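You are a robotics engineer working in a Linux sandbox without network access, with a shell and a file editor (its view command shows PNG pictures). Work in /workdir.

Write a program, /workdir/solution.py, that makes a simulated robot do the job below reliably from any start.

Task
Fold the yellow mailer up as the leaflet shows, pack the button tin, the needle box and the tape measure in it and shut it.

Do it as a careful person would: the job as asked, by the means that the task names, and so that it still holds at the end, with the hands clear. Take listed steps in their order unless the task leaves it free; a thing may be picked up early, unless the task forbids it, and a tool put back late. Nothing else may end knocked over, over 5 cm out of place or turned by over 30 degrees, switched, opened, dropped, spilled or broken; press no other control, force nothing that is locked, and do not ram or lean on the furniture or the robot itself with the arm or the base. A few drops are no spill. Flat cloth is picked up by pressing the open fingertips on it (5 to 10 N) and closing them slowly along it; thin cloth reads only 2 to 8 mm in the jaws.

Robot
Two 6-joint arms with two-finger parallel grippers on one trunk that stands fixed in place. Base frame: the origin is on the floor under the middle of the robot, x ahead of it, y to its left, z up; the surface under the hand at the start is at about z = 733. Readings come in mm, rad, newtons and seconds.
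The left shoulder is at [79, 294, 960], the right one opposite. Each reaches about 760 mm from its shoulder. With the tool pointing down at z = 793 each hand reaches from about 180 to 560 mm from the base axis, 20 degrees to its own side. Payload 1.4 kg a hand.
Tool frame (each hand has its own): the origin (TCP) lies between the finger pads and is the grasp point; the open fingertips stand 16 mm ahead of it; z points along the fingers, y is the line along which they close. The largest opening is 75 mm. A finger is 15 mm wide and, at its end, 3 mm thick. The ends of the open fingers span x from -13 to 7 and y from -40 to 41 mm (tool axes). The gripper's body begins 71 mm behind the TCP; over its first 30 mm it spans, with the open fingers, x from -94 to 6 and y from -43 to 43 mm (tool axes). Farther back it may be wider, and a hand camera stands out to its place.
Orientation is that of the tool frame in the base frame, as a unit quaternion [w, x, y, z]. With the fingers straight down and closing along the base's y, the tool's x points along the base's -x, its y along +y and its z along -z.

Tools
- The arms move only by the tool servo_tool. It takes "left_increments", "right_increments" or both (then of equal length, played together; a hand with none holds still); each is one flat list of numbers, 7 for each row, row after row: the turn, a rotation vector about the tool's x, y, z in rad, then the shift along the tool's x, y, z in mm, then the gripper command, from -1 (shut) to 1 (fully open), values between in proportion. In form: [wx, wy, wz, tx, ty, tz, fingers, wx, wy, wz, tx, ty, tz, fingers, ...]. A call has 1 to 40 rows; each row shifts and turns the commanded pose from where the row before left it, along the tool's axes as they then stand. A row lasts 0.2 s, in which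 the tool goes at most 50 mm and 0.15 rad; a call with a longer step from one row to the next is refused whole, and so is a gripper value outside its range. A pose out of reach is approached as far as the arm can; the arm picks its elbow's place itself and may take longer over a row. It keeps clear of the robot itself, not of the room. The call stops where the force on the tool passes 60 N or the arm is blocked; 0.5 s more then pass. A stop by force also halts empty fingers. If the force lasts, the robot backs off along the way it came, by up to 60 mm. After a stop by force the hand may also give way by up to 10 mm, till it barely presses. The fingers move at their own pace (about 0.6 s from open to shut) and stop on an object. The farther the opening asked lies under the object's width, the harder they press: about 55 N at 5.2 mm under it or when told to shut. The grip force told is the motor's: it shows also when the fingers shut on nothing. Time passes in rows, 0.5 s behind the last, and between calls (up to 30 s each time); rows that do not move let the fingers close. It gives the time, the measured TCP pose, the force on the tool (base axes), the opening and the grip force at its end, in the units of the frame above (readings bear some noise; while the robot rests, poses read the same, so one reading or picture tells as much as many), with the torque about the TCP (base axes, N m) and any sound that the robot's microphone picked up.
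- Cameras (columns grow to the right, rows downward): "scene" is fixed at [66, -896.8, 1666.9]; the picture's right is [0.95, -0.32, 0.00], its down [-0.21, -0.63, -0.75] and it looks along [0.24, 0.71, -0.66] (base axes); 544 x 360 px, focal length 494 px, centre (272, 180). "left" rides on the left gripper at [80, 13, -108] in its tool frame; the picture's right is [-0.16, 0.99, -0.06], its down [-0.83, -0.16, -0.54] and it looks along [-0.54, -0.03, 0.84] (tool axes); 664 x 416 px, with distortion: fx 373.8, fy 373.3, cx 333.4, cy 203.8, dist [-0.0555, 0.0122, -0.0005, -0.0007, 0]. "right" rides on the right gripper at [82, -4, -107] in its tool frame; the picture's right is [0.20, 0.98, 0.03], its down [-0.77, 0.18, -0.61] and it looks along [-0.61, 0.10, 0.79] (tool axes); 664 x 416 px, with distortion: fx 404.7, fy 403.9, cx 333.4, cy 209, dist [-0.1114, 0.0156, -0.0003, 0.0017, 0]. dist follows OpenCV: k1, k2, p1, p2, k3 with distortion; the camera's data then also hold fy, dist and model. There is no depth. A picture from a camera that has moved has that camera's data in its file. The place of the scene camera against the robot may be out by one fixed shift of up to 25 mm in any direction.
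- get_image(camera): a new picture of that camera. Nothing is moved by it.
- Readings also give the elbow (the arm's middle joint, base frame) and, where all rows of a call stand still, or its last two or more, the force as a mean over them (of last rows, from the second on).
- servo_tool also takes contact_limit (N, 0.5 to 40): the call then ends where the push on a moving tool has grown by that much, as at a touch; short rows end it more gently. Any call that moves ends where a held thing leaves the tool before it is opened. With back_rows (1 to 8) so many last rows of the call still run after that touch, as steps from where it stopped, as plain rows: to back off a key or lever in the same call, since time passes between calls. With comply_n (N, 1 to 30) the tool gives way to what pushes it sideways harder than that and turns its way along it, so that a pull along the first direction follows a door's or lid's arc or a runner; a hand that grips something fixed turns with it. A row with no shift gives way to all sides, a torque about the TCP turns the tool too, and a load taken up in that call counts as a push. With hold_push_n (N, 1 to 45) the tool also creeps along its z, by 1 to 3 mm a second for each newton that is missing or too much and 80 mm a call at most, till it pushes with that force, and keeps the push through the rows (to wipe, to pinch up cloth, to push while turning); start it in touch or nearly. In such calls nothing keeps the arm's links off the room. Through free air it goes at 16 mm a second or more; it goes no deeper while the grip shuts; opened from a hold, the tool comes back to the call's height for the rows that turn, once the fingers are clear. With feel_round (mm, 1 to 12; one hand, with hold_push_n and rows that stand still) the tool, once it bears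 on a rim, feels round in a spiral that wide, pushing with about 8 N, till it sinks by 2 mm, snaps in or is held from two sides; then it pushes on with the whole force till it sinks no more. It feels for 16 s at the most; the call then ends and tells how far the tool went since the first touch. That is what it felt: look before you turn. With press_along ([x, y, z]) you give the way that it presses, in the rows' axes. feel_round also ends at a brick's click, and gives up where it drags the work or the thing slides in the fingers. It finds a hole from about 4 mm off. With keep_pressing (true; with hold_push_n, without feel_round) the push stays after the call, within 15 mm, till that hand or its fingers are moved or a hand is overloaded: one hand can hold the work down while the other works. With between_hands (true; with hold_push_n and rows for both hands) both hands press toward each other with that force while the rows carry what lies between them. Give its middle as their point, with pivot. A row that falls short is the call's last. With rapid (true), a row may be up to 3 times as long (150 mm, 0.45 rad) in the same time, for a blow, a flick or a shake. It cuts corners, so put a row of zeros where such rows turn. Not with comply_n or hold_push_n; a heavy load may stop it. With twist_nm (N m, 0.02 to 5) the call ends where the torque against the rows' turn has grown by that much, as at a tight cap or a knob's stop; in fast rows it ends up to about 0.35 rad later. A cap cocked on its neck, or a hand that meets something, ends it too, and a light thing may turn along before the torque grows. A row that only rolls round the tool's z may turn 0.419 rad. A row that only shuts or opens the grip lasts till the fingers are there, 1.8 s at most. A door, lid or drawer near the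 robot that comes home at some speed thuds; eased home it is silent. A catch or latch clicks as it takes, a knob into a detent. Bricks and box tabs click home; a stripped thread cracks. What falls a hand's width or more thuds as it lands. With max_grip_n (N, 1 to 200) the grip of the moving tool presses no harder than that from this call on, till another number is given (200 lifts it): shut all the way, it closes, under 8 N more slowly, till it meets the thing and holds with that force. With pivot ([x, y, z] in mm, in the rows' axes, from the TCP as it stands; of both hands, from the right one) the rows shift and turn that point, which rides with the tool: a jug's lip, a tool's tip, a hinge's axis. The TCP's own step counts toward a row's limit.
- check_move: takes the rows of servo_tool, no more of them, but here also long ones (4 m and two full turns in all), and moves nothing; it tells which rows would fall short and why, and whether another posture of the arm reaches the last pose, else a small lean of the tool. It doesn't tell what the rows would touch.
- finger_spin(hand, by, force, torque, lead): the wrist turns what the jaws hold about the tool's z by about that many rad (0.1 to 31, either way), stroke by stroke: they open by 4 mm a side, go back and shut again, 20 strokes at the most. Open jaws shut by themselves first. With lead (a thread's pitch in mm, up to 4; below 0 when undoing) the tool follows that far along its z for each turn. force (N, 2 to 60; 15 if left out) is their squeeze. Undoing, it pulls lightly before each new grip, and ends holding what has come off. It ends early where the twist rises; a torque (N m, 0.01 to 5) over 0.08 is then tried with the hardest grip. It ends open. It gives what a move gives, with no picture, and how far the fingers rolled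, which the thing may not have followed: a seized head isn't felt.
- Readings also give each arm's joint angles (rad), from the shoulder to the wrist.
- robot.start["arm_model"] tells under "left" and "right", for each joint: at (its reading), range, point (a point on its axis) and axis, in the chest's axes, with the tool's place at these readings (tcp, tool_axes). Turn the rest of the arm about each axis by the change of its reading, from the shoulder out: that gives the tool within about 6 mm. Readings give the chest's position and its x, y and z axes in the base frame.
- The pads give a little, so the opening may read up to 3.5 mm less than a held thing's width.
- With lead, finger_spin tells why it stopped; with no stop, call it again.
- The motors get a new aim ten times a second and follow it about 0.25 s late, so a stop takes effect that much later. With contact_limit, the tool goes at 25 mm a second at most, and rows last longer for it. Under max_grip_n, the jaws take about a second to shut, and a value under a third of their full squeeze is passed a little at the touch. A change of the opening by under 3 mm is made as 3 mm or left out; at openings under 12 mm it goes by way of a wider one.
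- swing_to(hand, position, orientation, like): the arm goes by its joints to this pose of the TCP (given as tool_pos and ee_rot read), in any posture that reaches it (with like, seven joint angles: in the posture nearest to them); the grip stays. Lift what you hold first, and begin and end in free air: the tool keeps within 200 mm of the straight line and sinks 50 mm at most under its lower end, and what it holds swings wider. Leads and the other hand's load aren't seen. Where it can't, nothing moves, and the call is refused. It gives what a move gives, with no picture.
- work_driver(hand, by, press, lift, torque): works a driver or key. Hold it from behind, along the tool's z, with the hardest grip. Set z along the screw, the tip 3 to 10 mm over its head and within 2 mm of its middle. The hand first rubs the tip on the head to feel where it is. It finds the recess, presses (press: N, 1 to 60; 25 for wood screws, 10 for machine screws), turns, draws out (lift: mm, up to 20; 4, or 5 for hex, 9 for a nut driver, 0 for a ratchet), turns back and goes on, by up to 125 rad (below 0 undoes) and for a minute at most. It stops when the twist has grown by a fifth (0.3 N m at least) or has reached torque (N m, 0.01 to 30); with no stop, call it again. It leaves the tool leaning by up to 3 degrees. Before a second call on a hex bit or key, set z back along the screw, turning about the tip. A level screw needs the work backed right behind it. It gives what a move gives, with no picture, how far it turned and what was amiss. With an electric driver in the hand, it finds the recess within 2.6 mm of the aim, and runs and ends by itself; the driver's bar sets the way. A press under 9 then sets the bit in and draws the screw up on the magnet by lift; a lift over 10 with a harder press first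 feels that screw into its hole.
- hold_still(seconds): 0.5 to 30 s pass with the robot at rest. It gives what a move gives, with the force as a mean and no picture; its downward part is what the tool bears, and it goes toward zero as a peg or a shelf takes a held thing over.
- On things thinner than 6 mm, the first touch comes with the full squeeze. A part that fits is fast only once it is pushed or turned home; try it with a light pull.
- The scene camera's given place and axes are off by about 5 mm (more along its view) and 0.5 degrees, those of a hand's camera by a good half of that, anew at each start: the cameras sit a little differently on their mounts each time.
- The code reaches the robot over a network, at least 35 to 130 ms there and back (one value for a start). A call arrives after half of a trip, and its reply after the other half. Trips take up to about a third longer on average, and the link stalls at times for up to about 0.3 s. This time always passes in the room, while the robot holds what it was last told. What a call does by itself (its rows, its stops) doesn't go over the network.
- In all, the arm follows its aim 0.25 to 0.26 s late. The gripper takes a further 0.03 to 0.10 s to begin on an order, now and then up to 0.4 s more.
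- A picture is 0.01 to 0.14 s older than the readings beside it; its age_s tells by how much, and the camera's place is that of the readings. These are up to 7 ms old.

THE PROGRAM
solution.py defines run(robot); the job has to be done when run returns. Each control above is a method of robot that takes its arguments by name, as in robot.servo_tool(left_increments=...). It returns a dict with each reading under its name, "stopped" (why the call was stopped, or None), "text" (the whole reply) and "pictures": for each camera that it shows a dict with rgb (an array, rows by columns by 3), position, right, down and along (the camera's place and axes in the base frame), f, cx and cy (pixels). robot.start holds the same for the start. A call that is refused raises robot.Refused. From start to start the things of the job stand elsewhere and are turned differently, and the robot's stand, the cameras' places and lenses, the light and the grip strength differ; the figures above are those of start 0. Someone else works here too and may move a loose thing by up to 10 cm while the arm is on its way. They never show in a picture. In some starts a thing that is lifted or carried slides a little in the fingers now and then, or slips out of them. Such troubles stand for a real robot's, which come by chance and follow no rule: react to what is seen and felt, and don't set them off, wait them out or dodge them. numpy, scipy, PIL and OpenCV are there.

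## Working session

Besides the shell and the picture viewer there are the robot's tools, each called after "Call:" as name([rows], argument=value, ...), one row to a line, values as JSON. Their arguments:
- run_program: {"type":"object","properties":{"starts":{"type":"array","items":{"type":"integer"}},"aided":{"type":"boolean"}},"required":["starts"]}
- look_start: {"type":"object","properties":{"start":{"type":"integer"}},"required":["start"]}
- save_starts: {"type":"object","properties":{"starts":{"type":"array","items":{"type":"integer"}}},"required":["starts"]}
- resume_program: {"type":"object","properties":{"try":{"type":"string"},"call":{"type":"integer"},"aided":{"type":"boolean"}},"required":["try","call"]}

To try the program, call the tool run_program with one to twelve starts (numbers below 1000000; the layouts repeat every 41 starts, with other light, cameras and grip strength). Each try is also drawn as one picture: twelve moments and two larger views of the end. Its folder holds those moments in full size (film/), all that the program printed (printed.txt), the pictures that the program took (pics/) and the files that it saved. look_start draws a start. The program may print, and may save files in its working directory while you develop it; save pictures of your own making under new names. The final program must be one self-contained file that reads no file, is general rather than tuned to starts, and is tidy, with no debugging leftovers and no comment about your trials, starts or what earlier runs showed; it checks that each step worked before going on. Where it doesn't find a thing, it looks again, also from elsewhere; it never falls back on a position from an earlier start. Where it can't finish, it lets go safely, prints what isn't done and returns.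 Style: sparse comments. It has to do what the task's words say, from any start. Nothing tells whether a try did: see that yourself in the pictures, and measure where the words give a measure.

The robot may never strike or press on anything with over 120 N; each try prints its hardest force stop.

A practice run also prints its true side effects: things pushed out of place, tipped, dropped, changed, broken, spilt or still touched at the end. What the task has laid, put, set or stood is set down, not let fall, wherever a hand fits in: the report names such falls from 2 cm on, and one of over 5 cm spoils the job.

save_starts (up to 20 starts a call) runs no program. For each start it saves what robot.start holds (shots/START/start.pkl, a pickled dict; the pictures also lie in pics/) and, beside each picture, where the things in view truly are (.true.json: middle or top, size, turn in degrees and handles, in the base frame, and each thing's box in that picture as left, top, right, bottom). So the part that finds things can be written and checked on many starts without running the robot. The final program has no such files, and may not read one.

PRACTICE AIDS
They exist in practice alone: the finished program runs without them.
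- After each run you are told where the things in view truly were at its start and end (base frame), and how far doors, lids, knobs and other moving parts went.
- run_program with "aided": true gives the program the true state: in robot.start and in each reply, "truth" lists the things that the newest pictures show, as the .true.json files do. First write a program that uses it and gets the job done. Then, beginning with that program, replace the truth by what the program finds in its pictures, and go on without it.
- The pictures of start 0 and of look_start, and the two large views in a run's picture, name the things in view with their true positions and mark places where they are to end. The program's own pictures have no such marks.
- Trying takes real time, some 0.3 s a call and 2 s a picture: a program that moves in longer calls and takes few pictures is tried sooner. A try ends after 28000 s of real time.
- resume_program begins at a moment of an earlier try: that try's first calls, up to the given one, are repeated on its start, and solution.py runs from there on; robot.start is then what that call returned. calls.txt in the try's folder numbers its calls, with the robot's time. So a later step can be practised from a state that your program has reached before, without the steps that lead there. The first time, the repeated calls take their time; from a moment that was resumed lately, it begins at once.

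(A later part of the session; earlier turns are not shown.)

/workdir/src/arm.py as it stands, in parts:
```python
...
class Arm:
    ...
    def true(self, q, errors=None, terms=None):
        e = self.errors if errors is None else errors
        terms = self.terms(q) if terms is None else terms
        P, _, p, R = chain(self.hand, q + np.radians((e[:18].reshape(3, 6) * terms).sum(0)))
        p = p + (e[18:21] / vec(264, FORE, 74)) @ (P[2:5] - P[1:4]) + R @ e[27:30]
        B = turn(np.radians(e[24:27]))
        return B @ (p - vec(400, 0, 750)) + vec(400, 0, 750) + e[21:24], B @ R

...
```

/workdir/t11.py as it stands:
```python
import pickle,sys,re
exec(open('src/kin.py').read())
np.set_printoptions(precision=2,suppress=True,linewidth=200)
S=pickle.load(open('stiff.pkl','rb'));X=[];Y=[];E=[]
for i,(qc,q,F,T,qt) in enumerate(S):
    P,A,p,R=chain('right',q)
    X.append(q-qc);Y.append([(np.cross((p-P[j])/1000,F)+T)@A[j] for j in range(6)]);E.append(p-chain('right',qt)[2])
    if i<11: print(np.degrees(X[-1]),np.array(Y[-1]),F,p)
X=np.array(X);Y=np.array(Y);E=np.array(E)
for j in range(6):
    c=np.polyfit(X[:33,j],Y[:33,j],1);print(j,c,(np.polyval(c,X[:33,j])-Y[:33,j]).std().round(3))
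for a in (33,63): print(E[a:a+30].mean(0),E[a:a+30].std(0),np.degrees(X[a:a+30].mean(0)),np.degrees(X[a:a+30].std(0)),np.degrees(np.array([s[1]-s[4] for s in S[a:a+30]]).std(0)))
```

Call:
run_program(starts=[13], aided=true)

```text
start 13: the program ran to its end; ended at 165 s after 93 calls; force stops 0; side effects: none; picture: runs/015_start13/film.png
truly, at the start (base frame, mm): yellow mailer middle [421.0, -17.0, 739.0], turned -89.0 degrees; button tin middle [678.0, -290.0, 748.0], turned -78.0 degrees; yellow mailer inside top [425.0, -17.0, 740.0], turned -89.0 degrees; needle box middle [534.0, 245.0, 747.0], turned -121.0 degrees; tape measure middle [425.0, 371.0, 747.0], turned 58.0 degrees; yellow mailer right front ear middle [339.0, -140.0, 739.0], turned to -0.0 degrees (shut 90.0, open 0.0); yellow mailer left inner wall middle [417.0, 170.0, 739.0], turned to 0.0 degrees (shut 90.0, open 0.0); yellow mailer left wall top middle [417.0, 139.0, 739.0], turned to 0.0 degrees (shut 90.0, open 0.0); yellow mailer left front ear middle [333.0, 101.0, 739.0], turned to -0.0 degrees (shut 90.0, open 0.0); yellow mailer front wall middle [335.0, -20.0, 739.0], turned to 0.0 degrees (shut 90.0, open 0.0); yellow mailer left outer wall middle [418.0, 109.0, 739.0], turned to -0.0 degrees (shut 90.0, open 0.0); yellow mailer right outer wall middle [425.0, -143.0, 739.0], turned to -0.0 degrees (shut 90.0, open 0.0); yellow mailer right wall top middle [425.0, -174.0, 739.0], turned to 0.0 degrees (shut 90.0, open 0.0); yellow mailer right inner wall middle [426.0, -204.0, 739.0], turned to 0.0 degrees (shut 90.0, open 0.0); yellow mailer left back ear middle [503.0, 106.0, 739.0], turned to 0.0 degrees (shut 90.0, open 0.0); yellow mailer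 right back ear middle [510.0, -136.0, 739.0], turned to 0.0 degrees (shut 90.0, open 0.0)
truly, at the end (base frame, mm): yellow mailer middle [421.0, -17.0, 739.0], turned -89.0 degrees; button tin middle [678.0, -290.0, 748.0], turned -78.0 degrees; yellow mailer inside top [425.0, -17.0, 740.0], turned -89.0 degrees; needle box middle [534.0, 245.0, 747.0], turned -121.0 degrees; tape measure middle [425.0, 371.0, 747.0], turned 58.0 degrees; yellow mailer right inner wall middle [426.0, -204.0, 739.0], turned to 0.0 degrees (shut 90.0, open 0.0); yellow mailer right wall top middle [425.0, -174.0, 739.0], turned to 0.0 degrees (shut 90.0, open 0.0); yellow mailer right back ear middle [510.0, -136.0, 739.0], turned to 0.0 degrees (shut 90.0, open 0.0); yellow mailer right outer wall middle [425.0, -143.0, 739.0], turned to -0.0 degrees (shut 90.0, open 0.0); yellow mailer left inner wall middle [417.0, 170.0, 739.0], turned to 0.0 degrees (shut 90.0, open 0.0); yellow mailer right lid wing middle [597.0, -120.0, 739.0], turned to 0.0 degrees (shut 90.0, open 0.0); yellow mailer left wall top middle [417.0, 139.0, 739.0], turned to 0.0 degrees (shut 90.0, open 0.0); yellow mailer left front ear middle [333.0, 101.0, 739.0], turned to -0.0 degrees (shut 90.0, open 0.0); yellow mailer left outer wall middle [418.0, 109.0, 739.0], turned to -0.0 degrees (shut 90.0, open 0.0); yellow mailer right front ear middle [339.0, -140.0, 739.0], turned to -0.0 degrees (shut 90.0, open 0.0); yellow mailer left back ear middle [503.0, 106.0, 739.0], turned to 0.0 degrees (shut 90.0, open 0.0)
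truly, parts that move: yellow mailer right front ear turns from 90 (shut) to 0 (open) degrees: -0 at the start, -0 to -0 on the way, -0 at the end; yellow mailer left inner wall turns from 90 (shut) to 0 (open) degrees: 0 at the start, 0 to 0 on the way, 0 at the end; yellow mailer left wall top turns from 90 (shut) to 0 (open) degrees: 0 at the start, 0 to 0 on the way, 0 at the end; yellow mailer left front ear turns from 90 (shut) to 0 (open) degrees: -0 at the start, -0 to -0 on the way, -0 at the end; yellow mailer front wall turns from 90 (shut) to 0 (open) degrees: 0 at the start, 0 to 0 on the way, 0 at the end; yellow mailer left outer wall turns from 90 (shut) to 0 (open) degrees: -0 at the start, -0 to -0 on the way, -0 at the end; yellow mailer right outer wall turns from 90 (shut) to 0 (open) degrees: -0 at the start, -0 to -0 on the way, -0 at the end; yellow mailer right wall top turns from 90 (shut) to 0 (open) degrees: 0 at the start, 0 to 0 on the way, 0 at the end
```

```bash
cd /workdir; python3 t11.py
```

```text
[ 0.07 -0.23  0.13  0.05  0.3   0.13] [ 0.07  1.01  2.11  1.44 -0.07  0.02] [-6.2  1.   0.1] [ 447.9 -354.1  784.1]
[ 0.   -4.62 -1.02  5.48  0.09 -0.06] [-0.39 -5.62 -1.32  1.78  0.2   0.05] [-4.6 -0.3 17. ] [ 446.3 -353.8  752.8]
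[-0.39 -3.37  0.38 11.7   0.66 -0.18] [-0.55 -4.13 -0.14  2.57  0.27 -0.02] [-5.8 -0.7 14.1] [ 451.  -352.7  754.9]
[ 0.14 -3.75 -0.99  5.39  0.64  0.55] [ 0.07 -5.56 -2.18  0.97  0.05  0.03] [-1.1  0.3 15.2] [ 446.5 -354.1  752.9]
[ 0.5  -4.18 -2.45 -0.38  0.08  0.7 ] [ 0.72 -6.04 -3.45 -0.07 -0.25  0.08] [ 1.9  1.6 15.4] [ 442.4 -354.4  752.2]
[-0.07 -4.04 -1.22  5.95  0.17 -0.44] [ 0.03 -5.06 -1.35  1.53 -0.    0.04] [-3.2  0.5 15.1] [ 446.7 -353.   753. ]
[-2.22 -3.23 -1.66  5.47  6.77 -2.13] [-2.67 -4.05 -1.58  0.71  1.38 -0.3 ] [-1.4 -6.7 11.1] [ 446.6 -348.5  752.2]
[ 0.47 -3.93 -1.41  6.08  1.15  0.32] [ 0.08 -5.26 -1.65  1.35  0.07  0.02] [-2.4  0.5 15.2] [ 446.8 -354.   753. ]
[ 2.21 -3.73 -1.3   7.36 -6.29  2.01] [ 2.69 -4.46 -1.    1.61 -1.39  0.33] [-2.   7.1 13.7] [ 446.6 -358.5  753.8]
[-0.32 -3.41 -1.59  6.03 -0.5  -0.13] [-0.15 -5.48 -2.53  0.56  0.02 -0.04] [ 0.1 -0.5 14.1] [ 446.6 -353.   753. ]
[-0.09  0.48 -0.03  0.13 -0.49  0.01] [-0.13 -0.04  0.19  0.18  0.01 -0.  ] [-0.9 -0.2  0.4] [ 449.4 -351.8  785.9]
0 [74.61 -0.06] 0.322
1 [75.82 -0.1 ] 0.614
2 [72.81 -0.14] 0.585
3 [10.97  0.01] 0.434
4 [11.04 -0.06] 0.192
5 [9.26 0.01] 0.068
[-0.71  0.17  0.4 ] [0.98 0.46 0.64] [ 0.08 -0.11  0.13  0.11  0.12 -0.05] [0.19 0.37 0.36 0.29 0.4  0.31] [0.11 0.17 0.31 0.26 0.18 0.17]
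[-1.08  0.09  0.42] [0.96 0.55 1.74] [ 0.04 -0.23  0.27 -0.01  0.06 -0.06] [0.15 0.32 0.22 0.23 0.35 0.18] [0.15 0.32 0.22 0.23 0.35 0.18]
```

```bash
cd /workdir && ls && ls src runs && cat b.sh v.sh && cat src/kin.py src/cam.py src/arm.py
```

```text
b.sh
cal.pkl
ck
devcal.pkl
devcal.py
keep.pkl
mont.py
pics
runs
shots
solution.py
src
start0
stiff.pkl
t0.py
t1.py
t10.py
t11.py
t2.py
t3.py
t4.py
t5.py
t6.py
t7.py
t8.py
t9.py
v.sh
runs:
004_start0
005_start5
006_start13
006_start37
006_start38
007_start13
008_start13
009_start38
010_start38
011_start38
012_start38
013_start13
014_start13
015_start13

src:
arm.py
cam.py
dev.py
e1.py
e2.py
e3.py
e4.py
e5.py
e6.py
kin.py
rig.py
rig0.py
cat src/kin.py src/cam.py src/arm.py src/rig.py src/dev.py src/$1.py > solution.py
# v.sh cols scale n [pattern]: last n pictures of the newest run
d=$(ls -dt runs/* | head -1); echo $d; python3 mont.py $1 $2 $(ls $d/pics/*$4.png | tail -$3)
import numpy as np
import cv2
from scipy.optimize import least_squares
from scipy.spatial.transform import Rotation as Rot

HANDS = ('left', 'right')
SIDE = {'left': 1.0, 'right': -1.0}
DOWN = np.diag([-1.0, 1.0, -1.0])
LOW = np.array([-2.583, -1.536, 0.035, -1.536, 0.035, -2.059])
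HIGH = np.array([3.019, 2.059, 3.054, 1.536, 3.107, 2.059])
FLANGE = np.array([[0.0, 0, 1], [0, 1, 0], [-1, 0, 0]])
FORE, FORE_LEAN = np.hypot(245, 60), np.arctan2(60, 245)


def vec(*a):
    return np.array(a, float)


def unit(v):
    return np.asarray(v, float) / np.linalg.norm(v)


def rx(deg):
    c, s = np.cos(np.radians(deg)), np.sin(np.radians(deg))
    return np.array([[1, 0, 0], [0, c, -s], [0, s, c]])


def ry(deg):
    c, s = np.cos(np.radians(deg)), np.sin(np.radians(deg))
    return np.array([[c, 0, s], [0, 1, 0], [-s, 0, c]])


def rz(deg):
    c, s = np.cos(np.radians(deg)), np.sin(np.radians(deg))
    return np.array([[c, -s, 0], [s, c, 0], [0, 0, 1]])


def turn(w):
    return cv2.Rodrigues(np.asarray(w, float))[0]


def turn_of(R):
    return Rot.from_matrix(R).as_rotvec()


def from_quat(q):
    return Rot.from_quat([q[1], q[2], q[3], q[0]]).as_matrix()


def chain(hand, q):
    """Points on the six joint axes, the axes, and the tool's place and axes."""
    s, d = SIDE[hand], np.degrees(q)
    R0 = rz(-s * d[0])
    p0 = vec(60, 300 * s, 960)
    p1 = p0 + 20 * R0[:, 0]
    R1 = R0 @ ry(d[1])
    p2 = p1 + 264 * R1[:, 2]
    R2 = R1 @ ry(d[2] - 90)
    p3 = p2 + R2 @ vec(245, 0, 60)
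    R3 = R2 @ ry(d[3])
    p4 = p3 + 74 * R3[:, 0]
    R4 = R3 @ rz(s * (d[4] - 90))
    R = R4 @ rx(-s * d[5]) @ FLANGE
    axes = [vec(0, 0, -s), R0[:, 1], R0[:, 1], R0[:, 1], s * R3[:, 2], -s * R4[:, 0]]
    return np.array([p0, p1, p2, p3, p4, p4]), np.array(axes), p4 + R @ vec(44, 0, 166.3), R


def solve_arm(hand, p, R):
    """Joint angles for a tool pose, and the room (rad) left to the nearest limit."""
    s = SIDE[hand]
    w = p - R @ vec(44, 0, 166.3) - vec(60, 300 * s, 960)
    yaw = np.arctan2(w[1], w[0])
    L = rz(-np.degrees(yaw)) @ R
    side, pitch = np.arcsin(np.clip(L[1, 2], -1, 1)), np.arctan2(-L[2, 2], L[0, 2])
    X = (ry(np.degrees(pitch)) @ rz(np.degrees(side))).T @ L @ FLANGE.T
    r, z = np.hypot(w[0], w[1]) - 20 - 74 * np.cos(pitch), w[2] + 74 * np.sin(pitch)
    span = np.hypot(r, z)
    bend = np.arccos(np.clip((span ** 2 - 264 ** 2 - FORE ** 2) / (2 * 264 * FORE), -1, 1))
    q1 = np.arctan2(r, z) - np.arctan2(FORE * np.sin(bend), 264 + FORE * np.cos(bend))
    q2 = bend + FORE_LEAN
    q = vec(-s * yaw, q1, q2, pitch - q1 - q2 + np.pi / 2, np.pi / 2 + s * side,
            -s * np.arctan2(X[2, 1], X[1, 1]))
    return q, min((q - LOW).min(), (HIGH - q).min(), (264 + FORE - span) / 100)


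class View:
    """A picture with its lens; p and R (columns right, down, along) are the camera's pose as told."""

    def __init__(self, pic):
        self.rgb = np.ascontiguousarray(pic['rgb'], np.uint8)
        self.h, self.w = self.rgb.shape[:2]
        self.f = vec(pic['f'], pic.get('fy', pic['f']))
        self.c = vec(pic['cx'] - 0.5, pic['cy'] - 0.5)
        self.dist = np.array(pic.get('dist', [0] * 5), float)
        self.p = np.array(pic['position'], float)
        self.R = Rot.from_matrix(np.array([pic['right'], pic['down'], pic['along']]).T).as_matrix()

    def pixels(self, X):
        """Pixels of points in the camera's axes, and whether they lie in the picture."""
        z = np.maximum(X[..., 2], 1.0)
        x, y = X[..., 0] / z, X[..., 1] / z
        k1, k2, p1, p2, k3 = self.dist
        r2 = np.minimum(x * x + y * y, 2.0)
        k = 1 + r2 * (k1 + r2 * (k2 + r2 * k3))
        uv = np.stack([x * k + 2 * p1 * x * y + p2 * (r2 + 2 * x * x),
                       y * k + p1 * (r2 + 2 * y * y) + 2 * p2 * x * y], -1) * self.f + self.c
        seen = (X[..., 2] > 20) & (r2 < 2) & (uv > 2).all(-1) & (uv < vec(self.w, self.h) - 3).all(-1)
        return uv, seen

    def rays(self, uv):
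        K = np.array([[self.f[0], 0, self.c[0]], [0, self.f[1], self.c[1]], [0, 0, 1]])
        stop = (cv2.TERM_CRITERIA_COUNT, 20, 0)
        xy = cv2.undistortPointsIter(np.asarray(uv, float).reshape(-1, 1, 2), K, self.dist, None, None, stop)
        return np.c_[xy[:, 0], np.ones(len(xy))]


# Expected size of an arm's reading errors: joint zeros, gains and sags (deg), link lengths,
# base shift and lean, tool shift, camera shift and lean.
ERRORS = np.r_[[2.5] * 6, [0.6] * 6, [0.5] * 6, [1.5] * 3, [8] * 3, [0.8] * 3, [1] * 3, [3] * 3, [0.4] * 3]
DRAG = np.radians([0.11, 0.45, 0.42, 0.28, 0.26, 0.26])


class Arm:
    """Relates what an arm's motors read to where its tool truly is."""

    def __init__(self, hand):
        self.hand = hand
        self.errors = np.zeros(len(ERRORS))

    def terms(self, q):
        P, A, _, R = chain(self.hand, q)
        spots = np.array([(P[1] + P[2]) / 2, (P[2] + P[3]) / 2, (P[3] + P[4]) / 2,
                          P[4] + 30 * R[:, 2], P[4] + 80 * R[:, 2]])
        weight = vec(13.7, 9.8, 4.4, 3.9, 6.9) / 1000
        lever = np.array([weight[max(j - 1, 0):] @ (spots[max(j - 1, 0):] - P[j]) for j in range(6)])
        load = (lever[:, 0] * A[:, 1] - lever[:, 1] * A[:, 0]) / vec(1, 8, 6, 1, 1, 1)
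        return np.array([np.ones(6), q - vec(0.6, 0.7, 1.5, 0.7, 1.57, 0), load - vec(0, 0.8, 0.8, 0, 0, 0)])

    def true(self, q, errors=None, terms=None):
        e = self.errors if errors is None else errors
        terms = self.terms(q) if terms is None else terms
        P, _, p, R = chain(self.hand, q + np.radians((e[:18].reshape(3, 6) * terms).sum(0)))
        p = p + (e[18:21] / vec(264, FORE, 74)) @ (P[2:5] - P[1:4]) + R @ e[27:30]
        B = turn(np.radians(e[24:27]))
        return B @ (p - vec(400, 0, 750)) + vec(400, 0, 750) + e[21:24], B @ R

    def joints(self, p, R):
        """The readings at which the tool truly has this pose, and the room to the limits."""
        a, A = p, R
        for _ in range(3):
            b, B = self.true(solve_arm(self.hand, a, A)[0])
            a, A = a + p - b, R @ B.T @ A
        return solve_arm(self.hand, a, A)
```

```bash
cd /workdir && cat src/rig.py src/dev.py src/e4.py src/e5.py
```

```text
TIP = vec(0, 0, 16)


class Trouble(Exception):
    pass


class Pose:
    """Where a hand's fingertips (midway between them) are, its tool axes and its opening."""

    def __init__(self, p, R, gap=0.0):
        self.p, self.R, self.gap = np.array(p, float), R, float(gap)

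    def moved(self, d=(0, 0, 0), gap=None):
        return Pose(self.p + d, self.R, self.gap if gap is None else gap)

    def toward(self, other, t):
        return Pose(self.p + t * (other.p - self.p), self.R @ turn(t * turn_of(self.R.T @ other.R)),
                    self.gap + t * (other.gap - self.gap))


def stance(camera, toward=0.0, tilt=0.0):
    """Tool axes: upright with the camera at this bearing, then tilted to point toward a bearing."""
    return rz(toward) @ ry(-tilt) @ rz(camera + 180 - toward) @ DOWN


class Rig:
    """Moves both hands through true poses."""

    def __init__(self, robot):
        self.robot, self.last = robot, robot.start
        self.arm = {h: Arm(h) for h in HANDS}
        self.sent, self.aim, self.q, self.lead = {}, {}, {}, {}
        for h in HANDS:
            self.adopt(h)

    def read(self, h):
        return np.array(self.last[h + '_tool_pos']), from_quat(self.last[h + '_ee_rot'])

    def angles(self, h):
        return solve_arm(h, *self.read(h))[0]

    def at(self, h):
        p, R = self.arm[h].true(self.angles(h))
        return Pose(p + R @ TIP, R, self.last[h + '_opening'])

    def force(self, h):
        return np.array(self.last[h + '_force'])

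    def adopt(self, h):
        gap = self.aim[h].gap if h in self.aim else None
        self.sent[h], self.aim[h] = self.read(h), self.at(h).moved(gap=gap)
        self.q[h], self.lead[h] = self.angles(h), np.zeros(6)

    def joints(self, h, pose):
        return self.arm[h].joints(pose.p - pose.R @ TIP, pose.R)

    def row(self, h, pose):
        q, room = self.joints(h, pose)
        if room < 0.005:
            raise Trouble('the %s hand cannot reach %s' % (h, pose.p.round()))
        # The command leads each joint by its friction.
        lead = self.lead[h]
        self.lead[h] = np.clip(lead + 3 * (q - self.q[h]), np.minimum(lead, -DRAG), np.maximum(lead, DRAG))
        self.lead[h] += (np.clip(self.lead[h], -DRAG, DRAG) - self.lead[h]) * np.minimum(1, 10 * abs(q - self.q[h]))
        p, R = chain(h, q + self.lead[h])[2:]
        p0, R0 = self.sent[h]
        self.sent[h], self.aim[h], self.q[h] = (p, R), pose, q
        return [*turn_of(R0.T @ R), *(R0.T @ (p - p0)), np.clip(pose.gap / 37.5 - 1, -1, 1)]

    def play(self, paths, **options):
        for k in range(0, len(next(iter(paths.values()))), 40):
            rows = {h + '_increments': [float(x) for pose in path[k:k + 40] for x in self.row(h, pose)]
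                    for h, path in paths.items()}
            self.last = self.robot.servo_tool(**rows, **options)
            notes = [l for l in self.last['text'].split('\n')
                     if not l.startswith(('left_', 'right_', 'left joints', 'right joints', 'chest', 't:', 'truth'))]
            if notes:
                print(notes)
            if self.last['stopped'] or 'short' in self.last['text']:
                for h in paths:
                    self.adopt(h)
                raise Trouble(str(notes))

    def go(self, ways, speed=120.0, rest=0, **options):
        """Takes each named hand through its poses, in step with the other."""
        ways = {h: [w] if isinstance(w, Pose) else list(w) for h, w in ways.items()}
        paths = {h: [self.aim[h]] for h in ways}
        for i in range(max(map(len, ways.values()))):
            legs = {h: (paths[h][-1], w[min(i, len(w) - 1)]) for h, w in ways.items()}
            n = max(max(np.linalg.norm(b.p - a.p) / (0.2 * speed), np.linalg.norm(turn_of(a.R.T @ b.R)) / 0.125,
                        abs(b.gap - a.gap) / 25, 1) for a, b in legs.values())
            n = int(np.ceil(n - 1e-6))
            for h, (a, b) in legs.items():
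                paths[h] += [a.toward(b, (k + 1) / n) for k in range(n)]
        self.play({h: p[1:] + p[-1:] * rest for h, p in paths.items()}, **options)

    def settle(self, *hands, within=0.8):
        """Trims the commands of hands in free air till they stand where they should."""
        for _ in range(4):
            off = [h for h in hands if np.linalg.norm(self.at(h).p - self.aim[h].p) > within]
            if not off:
                return
            for h in off:
                self.lead[h] = np.clip(self.lead[h] + self.q[h] - self.angles(h), -3 * DRAG, 3 * DRAG)
            self.play({h: [self.aim[h]] for h in off})
np.set_printoptions(precision=1,suppress=True,linewidth=200)
import pickle,os
SHORT={'left':'L','right':'R','front':'f','back':'b','ear':'E','wall':'','outer':'out','inner':'in','top':'top','lid':'lid','wing':'W','tuck':'tuck','flap':''}
I=lambda v:'('+','.join('%d'%round(x) for x in v)+')'
class Count:
    def __init__(s,robot,n=0): s.r=robot;s.n=n;s.start=robot.start;s.Refused=robot.Refused
    def __getattr__(s,k):
        def f(**kw):
            s.n+=1
            return getattr(s.r,k)(**kw)
        return f
class Dev:
    def __init__(s,robot,start):
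        s.robot=Count(robot);s.rig=g=Rig(s.robot);s.T={};s.log=[]
        cal=pickle.load(open('/workdir/devcal.pkl','rb'))
        for h in HANDS: g.arm[h].errors=cal[str(start),h];g.adopt(h)
        f='/workdir/ck/%s.pkl'%s.key()
        if robot.start['t']>0:
            d=pickle.load(open(f,'rb'));s.robot.n=d.pop('n');s.o,s.M=d.pop('frame');s.T=d.pop('T')
            d['aim']={h:Pose(*v) for h,v in d['aim'].items()};g.__dict__.update(d)
        else:
            s.o,y={37:(vec(350,-85,739),-92),38:(vec(373,-48,728),-87.5),13:(vec(421,-17,737),-88.6)}[start];s.M=rz(y)
    def key(s): return '_'.join('%d'%round(x) for x in s.rig.last['left_tool_pos']+s.rig.last['right_tool_pos'])
    def ck(s,name):
        g=s.rig;g.last=s.robot.hold_still(seconds=.5);os.makedirs('/workdir/ck',exist_ok=True)
        pickle.dump(dict(n=s.robot.n,frame=(s.o,s.M),T=s.T,sent=g.sent,q=g.q,lead=g.lead,aim={h:(a.p,a.R,a.gap) for h,a in g.aim.items()}),open('/workdir/ck/%s.pkl'%s.key(),'wb'))
        print('CK',name,s.robot.n)
    def P(s,p,R,gap=0,finger=0): return Pose(s.o+s.M@(vec(*p)-R[:,1]*finger*(gap/2+1.5)),s.M@R,gap)
    def loc(s,h,finger=0):
        a=s.rig.at(h);return s.M.T@(a.p+a.R[:,1]*finger*(a.gap/2+1.5)-s.o)
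    def see(s,tag,*cams,frame=False,hands=HANDS,f=0):
        new={}
        for c in cams or ('scene',):
            r=s.robot.get_image(camera=c)
            new.update({t['name']:t for t in r['truth']})
            s.log.append(dict(tag=tag,cam=c,pic=r['pictures'][c],truth=r['truth'],read={k:v for k,v in s.rig.last.items() if k not in('pictures','truth')}))
        s.T.update(new)
        m=s.T['yellow mailer']
        o=' '.join('%s=%.0f'%(''.join(SHORT[w] for w in k.split()[2:]),t['now']) for k,t in sorted(new.items()) if abs(t.get('now',0))>.6)
        print(tag,'|',o,'| box',I(s.M.T@(m['centre']-s.o)),int(m['yaw']),m['tilt'],'|',*[f"{h[0]} {I(s.loc(h,f))} F{I(s.M.T@s.rig.force(h))}" for h in hands])
        if frame: s.o[:2]=m['centre'][:2];s.M=rz(m['yaw'])
    def save(s): pickle.dump(s.log,open('log.pkl','wb'))
def run(robot):
    d=Dev(robot,38);g=d.rig;P=d.P
    R=stance(-90,180,25)
    f=1 if R[2,1]<0 else -1
    see=lambda t:d.see(t,'right',hands=['right'],f=f)
    for x in (194,):
        g.go({'right':P((x,0,-1),R,60,f)},20);see(x)
    for a in (3,7,12,20,30,45,60,75,90):
        c,s=np.cos(np.radians(a)),np.sin(np.radians(a))
        g.go({'right':P((160+34*c,0,1+45*s),R,60,f)},20);see(a)
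    g.go({'right':P((190,0,80),R,60,f)},40);see('rel')
    d.robot.hold_still(seconds=10);see('10s')
    d.ck('end')
def run(robot):
    d=Dev(robot,13);g=d.rig;P=d.P
    RL=stance(-90,0,30)
    R=stance(0,90,25)
    see=lambda t:d.see(t,'right',hands=['right'])
    g.go({'left':P((-50,20,60),RL),'right':P((60,-125,60),R)})
    g.go({'left':P((-50,20,10),RL),'right':P((60,-123,10),R)})
    g.settle(*HANDS)
    g.go({'left':P((-50,20,-25),RL),'right':P((60,-123,-2),R)},30)
    g.go({'right':P((60,-100,-1),R)},20);see('in')
    def arc(a,r,out=0):
        c,s=np.cos(np.radians(a)),np.sin(np.radians(a))
        return P((60,-59-r*c-out*s,1+r*s-out*c),R)
    g.go({'right':[arc(a,41) for a in (10,20,30,40,50,60)]},20);see(60)
    d.see('s','scene')
    d.ck('60')
    g.go({'right':[arc(50,62),arc(10,66)]},30);see('rel')
    g.go({'right':[P((60,-115,5),R)]},30)
    R=stance(0,90,45)
    g.go({'right':[P((60,-115,5),R)]},30)
    d.ck('low')
    for A in (70,90,110,130,150):
        g.go({'right':[arc(a,45,4) for a in range(max(20,A-70),A+1,10)]},40);see(A)
        g.go({'right':[arc(a,45,4) for a in range(A,A-51,-10)]},40);see('rel')
    d.robot.hold_still(seconds=20);see('20s')
    d.see('s','scene')
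    d.ck('end')
```

View /workdir/start0/pics/000_scene.png

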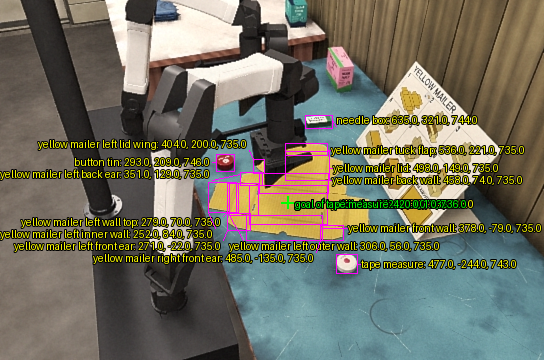

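```bash
cd /workdir && python3 -c "
import json
T=json.load(open('shots/13/pics/000_scene.true.json'))
for t in (T if isinstance(T,list) else T['things']): print(t)
"; cat t5.py; cat devcal.py
```

```text
{'name': 'yellow mailer', 'centre': [421.0, -17.0, 739.0], 'size': [196.0, 118.0, 3.0], 'yaw': -89.0, 'tilt': 0, 'foot_top_z': [737.0, 740.0], 'box': [212, 152, 282, 225]}
{'name': 'button tin', 'centre': [678.0, -290.0, 748.0], 'size': [50.0, 50.0, 22.0], 'yaw': -78.0, 'tilt': 0, 'foot_top_z': [737.0, 760.0], 'box': [356, 301, 388, 335]}
{'name': 'yellow mailer inside', 'top': [425.0, -17.0, 740.0], 'size': [152.0, 91.0], 'yaw': -89.0}
{'name': 'needle box', 'centre': [534.0, 245.0, 747.0], 'size': [76.0, 32.0, 20.0], 'yaw': -121.0, 'tilt': 0, 'foot_top_z': [737.0, 757.0], 'box': [298, 99, 326, 124]}
{'name': 'tape measure', 'centre': [425.0, 371.0, 747.0], 'size': [47.0, 47.0, 19.0], 'yaw': 58.0, 'tilt': 0, 'foot_top_z': [737.0, 756.0], 'box': [267, 71, 284, 86]}
{'name': 'yellow mailer right front ear', 'centre': [339.0, -140.0, 739.0], 'handles': [[344.0, -161.0, 739.0]], 'moves': 'turns', 'axis': [-1.0, -0.03, 0.0], 'pivot': [336.0, -114.0, 739.0], 'now': -0.0, 'shut_open': [90.0, 0.0], 'box': [184, 215, 211, 240]}
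{'name': 'yellow mailer left inner wall', 'centre': [417.0, 170.0, 739.0], 'handles': [[416.0, 189.0, 739.0]], 'moves': 'turns', 'axis': [1.0, 0.03, 0.0], 'pivot': [417.0, 143.0, 739.0], 'now': 0.0, 'shut_open': [90.0, 0.0], 'box': [236, 120, 284, 138]}
{'name': 'yellow mailer left wall top', 'centre': [417.0, 139.0, 739.0], 'moves': 'turns', 'axis': [1.0, 0.03, 0.0], 'pivot': [417.0, 136.0, 739.0], 'now': 0.0, 'shut_open': [90.0, 0.0], 'box': [235, 134, 283, 139]}
{'name': 'yellow mailer left front ear', 'centre': [333.0, 101.0, 739.0], 'handles': [[336.0, 122.0, 739.0]], 'moves': 'turns', 'axis': [1.0, 0.03, 0.0], 'pivot': [332.0, 75.0, 739.0], 'now': -0.0, 'shut_open': [90.0, 0.0], 'box': [207, 135, 232, 153]}
{'name': 'yellow mailer front wall', 'centre': [335.0, -20.0, 739.0], 'moves': 'turns', 'axis': [-0.03, 1.0, 0.0], 'pivot': [362.0, -19.0, 739.0], 'now': 0.0, 'shut_open': [90.0, 0.0], 'box': [186, 151, 229, 218]}
{'name': 'yellow mailer left outer wall', 'centre': [418.0, 109.0, 739.0], 'moves': 'turns', 'axis': [1.0, 0.03, 0.0], 'pivot': [419.0, 81.0, 739.0], 'now': -0.0, 'shut_open': [90.0, 0.0], 'box': [230, 136, 284, 156]}
{'name': 'yellow mailer right outer wall', 'centre': [425.0, -143.0, 739.0], 'moves': 'turns', 'axis': [-1.0, -0.03, 0.0], 'pivot': [424.0, -116.0, 739.0], 'now': -0.0, 'shut_open': [90.0, 0.0], 'box': [206, 219, 271, 248]}
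{'name': 'yellow mailer right wall top', 'centre': [425.0, -174.0, 739.0], 'moves': 'turns', 'axis': [-1.0, -0.03, 0.0], 'pivot': [425.0, -171.0, 739.0], 'now': 0.0, 'shut_open': [90.0, 0.0], 'box': [207, 242, 266, 250]}
{'name': 'yellow mailer right inner wall', 'centre': [426.0, -204.0, 739.0], 'handles': [[427.0, -224.0, 739.0]], 'moves': 'turns', 'axis': [-1.0, -0.03, 0.0], 'pivot': [425.0, -177.0, 739.0], 'now': 0.0, 'shut_open': [90.0, 0.0], 'box': [202, 244, 266, 276]}
{'name': 'yellow mailer left back ear', 'centre': [503.0, 106.0, 739.0], 'handles': [[499.0, 127.0, 739.0]], 'moves': 'turns', 'axis': [1.0, 0.03, 0.0], 'pivot': [506.0, 80.0, 739.0], 'now': 0.0, 'shut_open': [90.0, 0.0], 'box': [283, 141, 304, 159]}
{'name': 'yellow mailer right back ear', 'centre': [510.0, -136.0, 739.0], 'handles': [[506.0, -157.0, 739.0]], 'moves': 'turns', 'axis': [-1.0, -0.03, 0.0], 'pivot': [511.0, -110.0, 739.0], 'now': 0.0, 'shut_open': [90.0, 0.0], 'box': [270, 223, 298, 248]}
import pickle,sys
exec(open('src/kin.py').read()+open('src/cam.py').read())
np.set_printoptions(precision=2,suppress=True,linewidth=200)
half=[[(10.5,-113.5),(95,-113.5)],[(96,-111.7),(123.7,-109.7),(149,-95.7),(149,-66)],[(154,-56),(211.7,-53),(211.7,-44)],[(211.7,-18),(211.7,18)],[(211.7,44),(211.7,53),(154,56)],[(149,66),(149,95.7),(123.7,109.7),(100,111.5)],[(105,124.3),(116.7,138.3),(132,165),(132,205.7),(87.5,221.3)],[(82.3,232),(82,256)],[(62,277),(0,277)],
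 [(89.3,18.7),(89.3,43),(93.7,43),(93.7,18.7),(89.3,18.7)],[(89.3,-43),(89.3,-18.7),(93.7,-18.7),(93.7,-43),(89.3,-43)]]
P=[];N=[]
for pl in half:
    for a,b in zip(pl,pl[1:]):
        a=vec(*a);b=vec(*b);n=max(1,int(np.linalg.norm(b-a)/4));t=unit(b-a)
        for i in range(n):
            p=a+(b-a)*(i+.5)/n
            for s in (1,-1): P.append([s*p[0],p[1],0]);N.append([s*t[1],-t[0],0])
P=np.array(P);N=np.array(N)
def fit(v,p,R):
    im=v.rgb.astype('f4'); yel=(im[...,0]+im[...,1])/2-im[...,2]; val=im.max(-1)
    for rad in (70,50,30,15,8,4,3):
        uv,ok=v.pixels((P-p)@R);n=v.pixels((P+N-p)@R)[0]-uv;n/=np.linalg.norm(n,axis=1)[:,None]+1e-9
        s=np.arange(-rad-8,rad+8.1,.5)
        g=(uv[:,None]+n[:,None]*s[:,None]).astype('f4')
        Y=cv2.remap(yel,g,None,1,borderMode=cv2.BORDER_REPLICATE);V=cv2.remap(val,g,None,1)
        Rr=cv2.remap(im[...,0],g,None,1,borderMode=cv2.BORDER_REPLICATE)
        d=(Y[:,14:-18]-Y[:,18:-14])*(Y[:,10:-22]>50)*((V[:,32:]>65))
        if rad<5: d=(Rr[:,14:-18]-Rr[:,18:-14])*(d>10)
        i=(d*np.exp(-.5*(s[16:-16]/rad)**2)).argmax(1);r=np.arange(len(i));ok&=(d[r,i]>20)&(i>0)&(i<d.shape[1]-1)
        i=np.clip(i,1,d.shape[1]-2)
        off=s[16:-16][i]+np.clip(.25*(d[r,i-1]-d[r,i+1])/(d[r,i-1]-2*d[r,i]+d[r,i+1]-1e-6),-.5,.5)
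        t=(uv+n*off[:,None])[ok];n=n[ok];Q=P[ok]
        f=lambda x:np.r_[((v.pixels((Q-p-x[:3])@(R@turn(x[3:]/300)))[0]-t)*n).sum(1),x[:3]*rad/30,x[3:]*.02]
        x=least_squares(f,np.zeros(6),loss='cauchy',f_scale=rad/6).x
        res=f(x)[:-6]
        p=p+x[:3];R=R@turn(x[3:]/300)
    return p,R,len(res),np.median(abs(res))
X,Y=np.meshgrid(np.arange(-230,230.01,1/3),np.arange(290,-125.,-1/3))
G=np.stack([X,Y,X*0],-1);acc=np.zeros(G.shape);wt=np.zeros(X.shape)
D={}
for run,c,yaw in (('37',vec(350,-85,742),-92),('38',vec(373,-48,731),-87.5),('13',vec(421,-17,740),-88.6)):
  L=pickle.load(open(f'runs/006_start{run}/log.pkl','rb'));Rm=rz(yaw);D[run]=[]
  for e in L:
    v=View(e['pic']);p0=Rm.T@(v.p-c);R0=Rm.T@v.R
    p,R,n,m=fit(v,p0,R0)
    if 0:print(e['cam'],Rm@(p-p0),np.degrees(turn_of(R0.T@R)),n,round(m,2))
    if n>100 and m<0.6:
        D[run].append(dict(cam=e['cam'],p=Rm@p+c,R=Rm@R,p0=v.p,R0=v.R,read=e['read'],n=n,cmd=e['cmd']))
        if e['cam']=='scene': continue
        Xc=(G-p)@R;uv,ok=v.pixels(Xc)
        im=cv2.remap(v.rgb[:,:,::-1],uv.astype('f4'),None,1)
        dark=cv2.dilate(cv2.erode((v.rgb.max(-1)<75).astype('u1'),np.ones((9,9))),np.ones((25,25)))
        w=ok*(1-cv2.remap(dark,uv.astype('f4'),None,0))*(p[2]/np.maximum(np.linalg.norm(Xc,axis=-1),200))**6
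        acc+=im*w[...,None];wt+=w
pickle.dump(D,open('cal.pkl','wb'))
im=(acc/(wt[...,None]+1e-12)).astype('u1');cv2.imwrite('pics/mosaic.png',im)
import pickle,sys
exec(open('src/kin.py').read()+open('src/cam.py').read()+open('src/arm.py').read())
np.set_printoptions(precision=2,suppress=True,linewidth=200)
D=pickle.load(open('cal.pkl','rb'))
T={('37','left'):(-.76,39.35,17.9),('37','right'):(1.97,37.2,12.7),('38','left'):(-1.55,38.39,12.52),('38','right'):(-.38,37.11,12.67),('13','left'):(.92,37.74,12.1),('13','right'):(.14,38.71,10.82)}
O={}
for run in D:
  for h in HANDS:
    a=Arm(h);S=[]
    for e in [e for e in D[run] if e['cam']==h]:
        pt=np.array(e['read'][h+'_tool_pos']);Rt=from_quat(e['read'][h+'_ee_rot'])
        q=solve_arm(h,pt,Rt)[0];S.append((q,a.terms(q),Rt.T@(e['p0']-pt),Rt.T@e['R0'],e['p'],e['R']))
    t=T[run,h]
    def f(x):
        r=[];M=turn(np.radians(x[33:]))
        for q,tm,c,C,p,R in S:
            b,B=a.true(q,x,tm);pc=b+B@(c+x[30:33]);Rc=B@M@C
            r+=[(pc+Rc[:,2]*220-p-R[:,2]*220)/.7,np.degrees(turn_of(Rc@R.T))/.25]
        for s in (-1,1):
            r.append((unit(M@(vec(6,t[0]+s*t[1],t[2])-c))-unit(vec(6,s*39-.5,16)-c-x[30:33]))*150/.15)
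        return np.r_[np.concatenate(r),x/ERRORS]
    x=least_squares(f,ERRORS*0,loss='soft_l1',f_scale=2).x;O[run,h]=x
    print(run,h,f(x)[:6*len(S)].reshape(-1,6).std(0)*([.7]*3+[.25]*3),x[18:])
pickle.dump(O,open('devcal.pkl','wb'))
```

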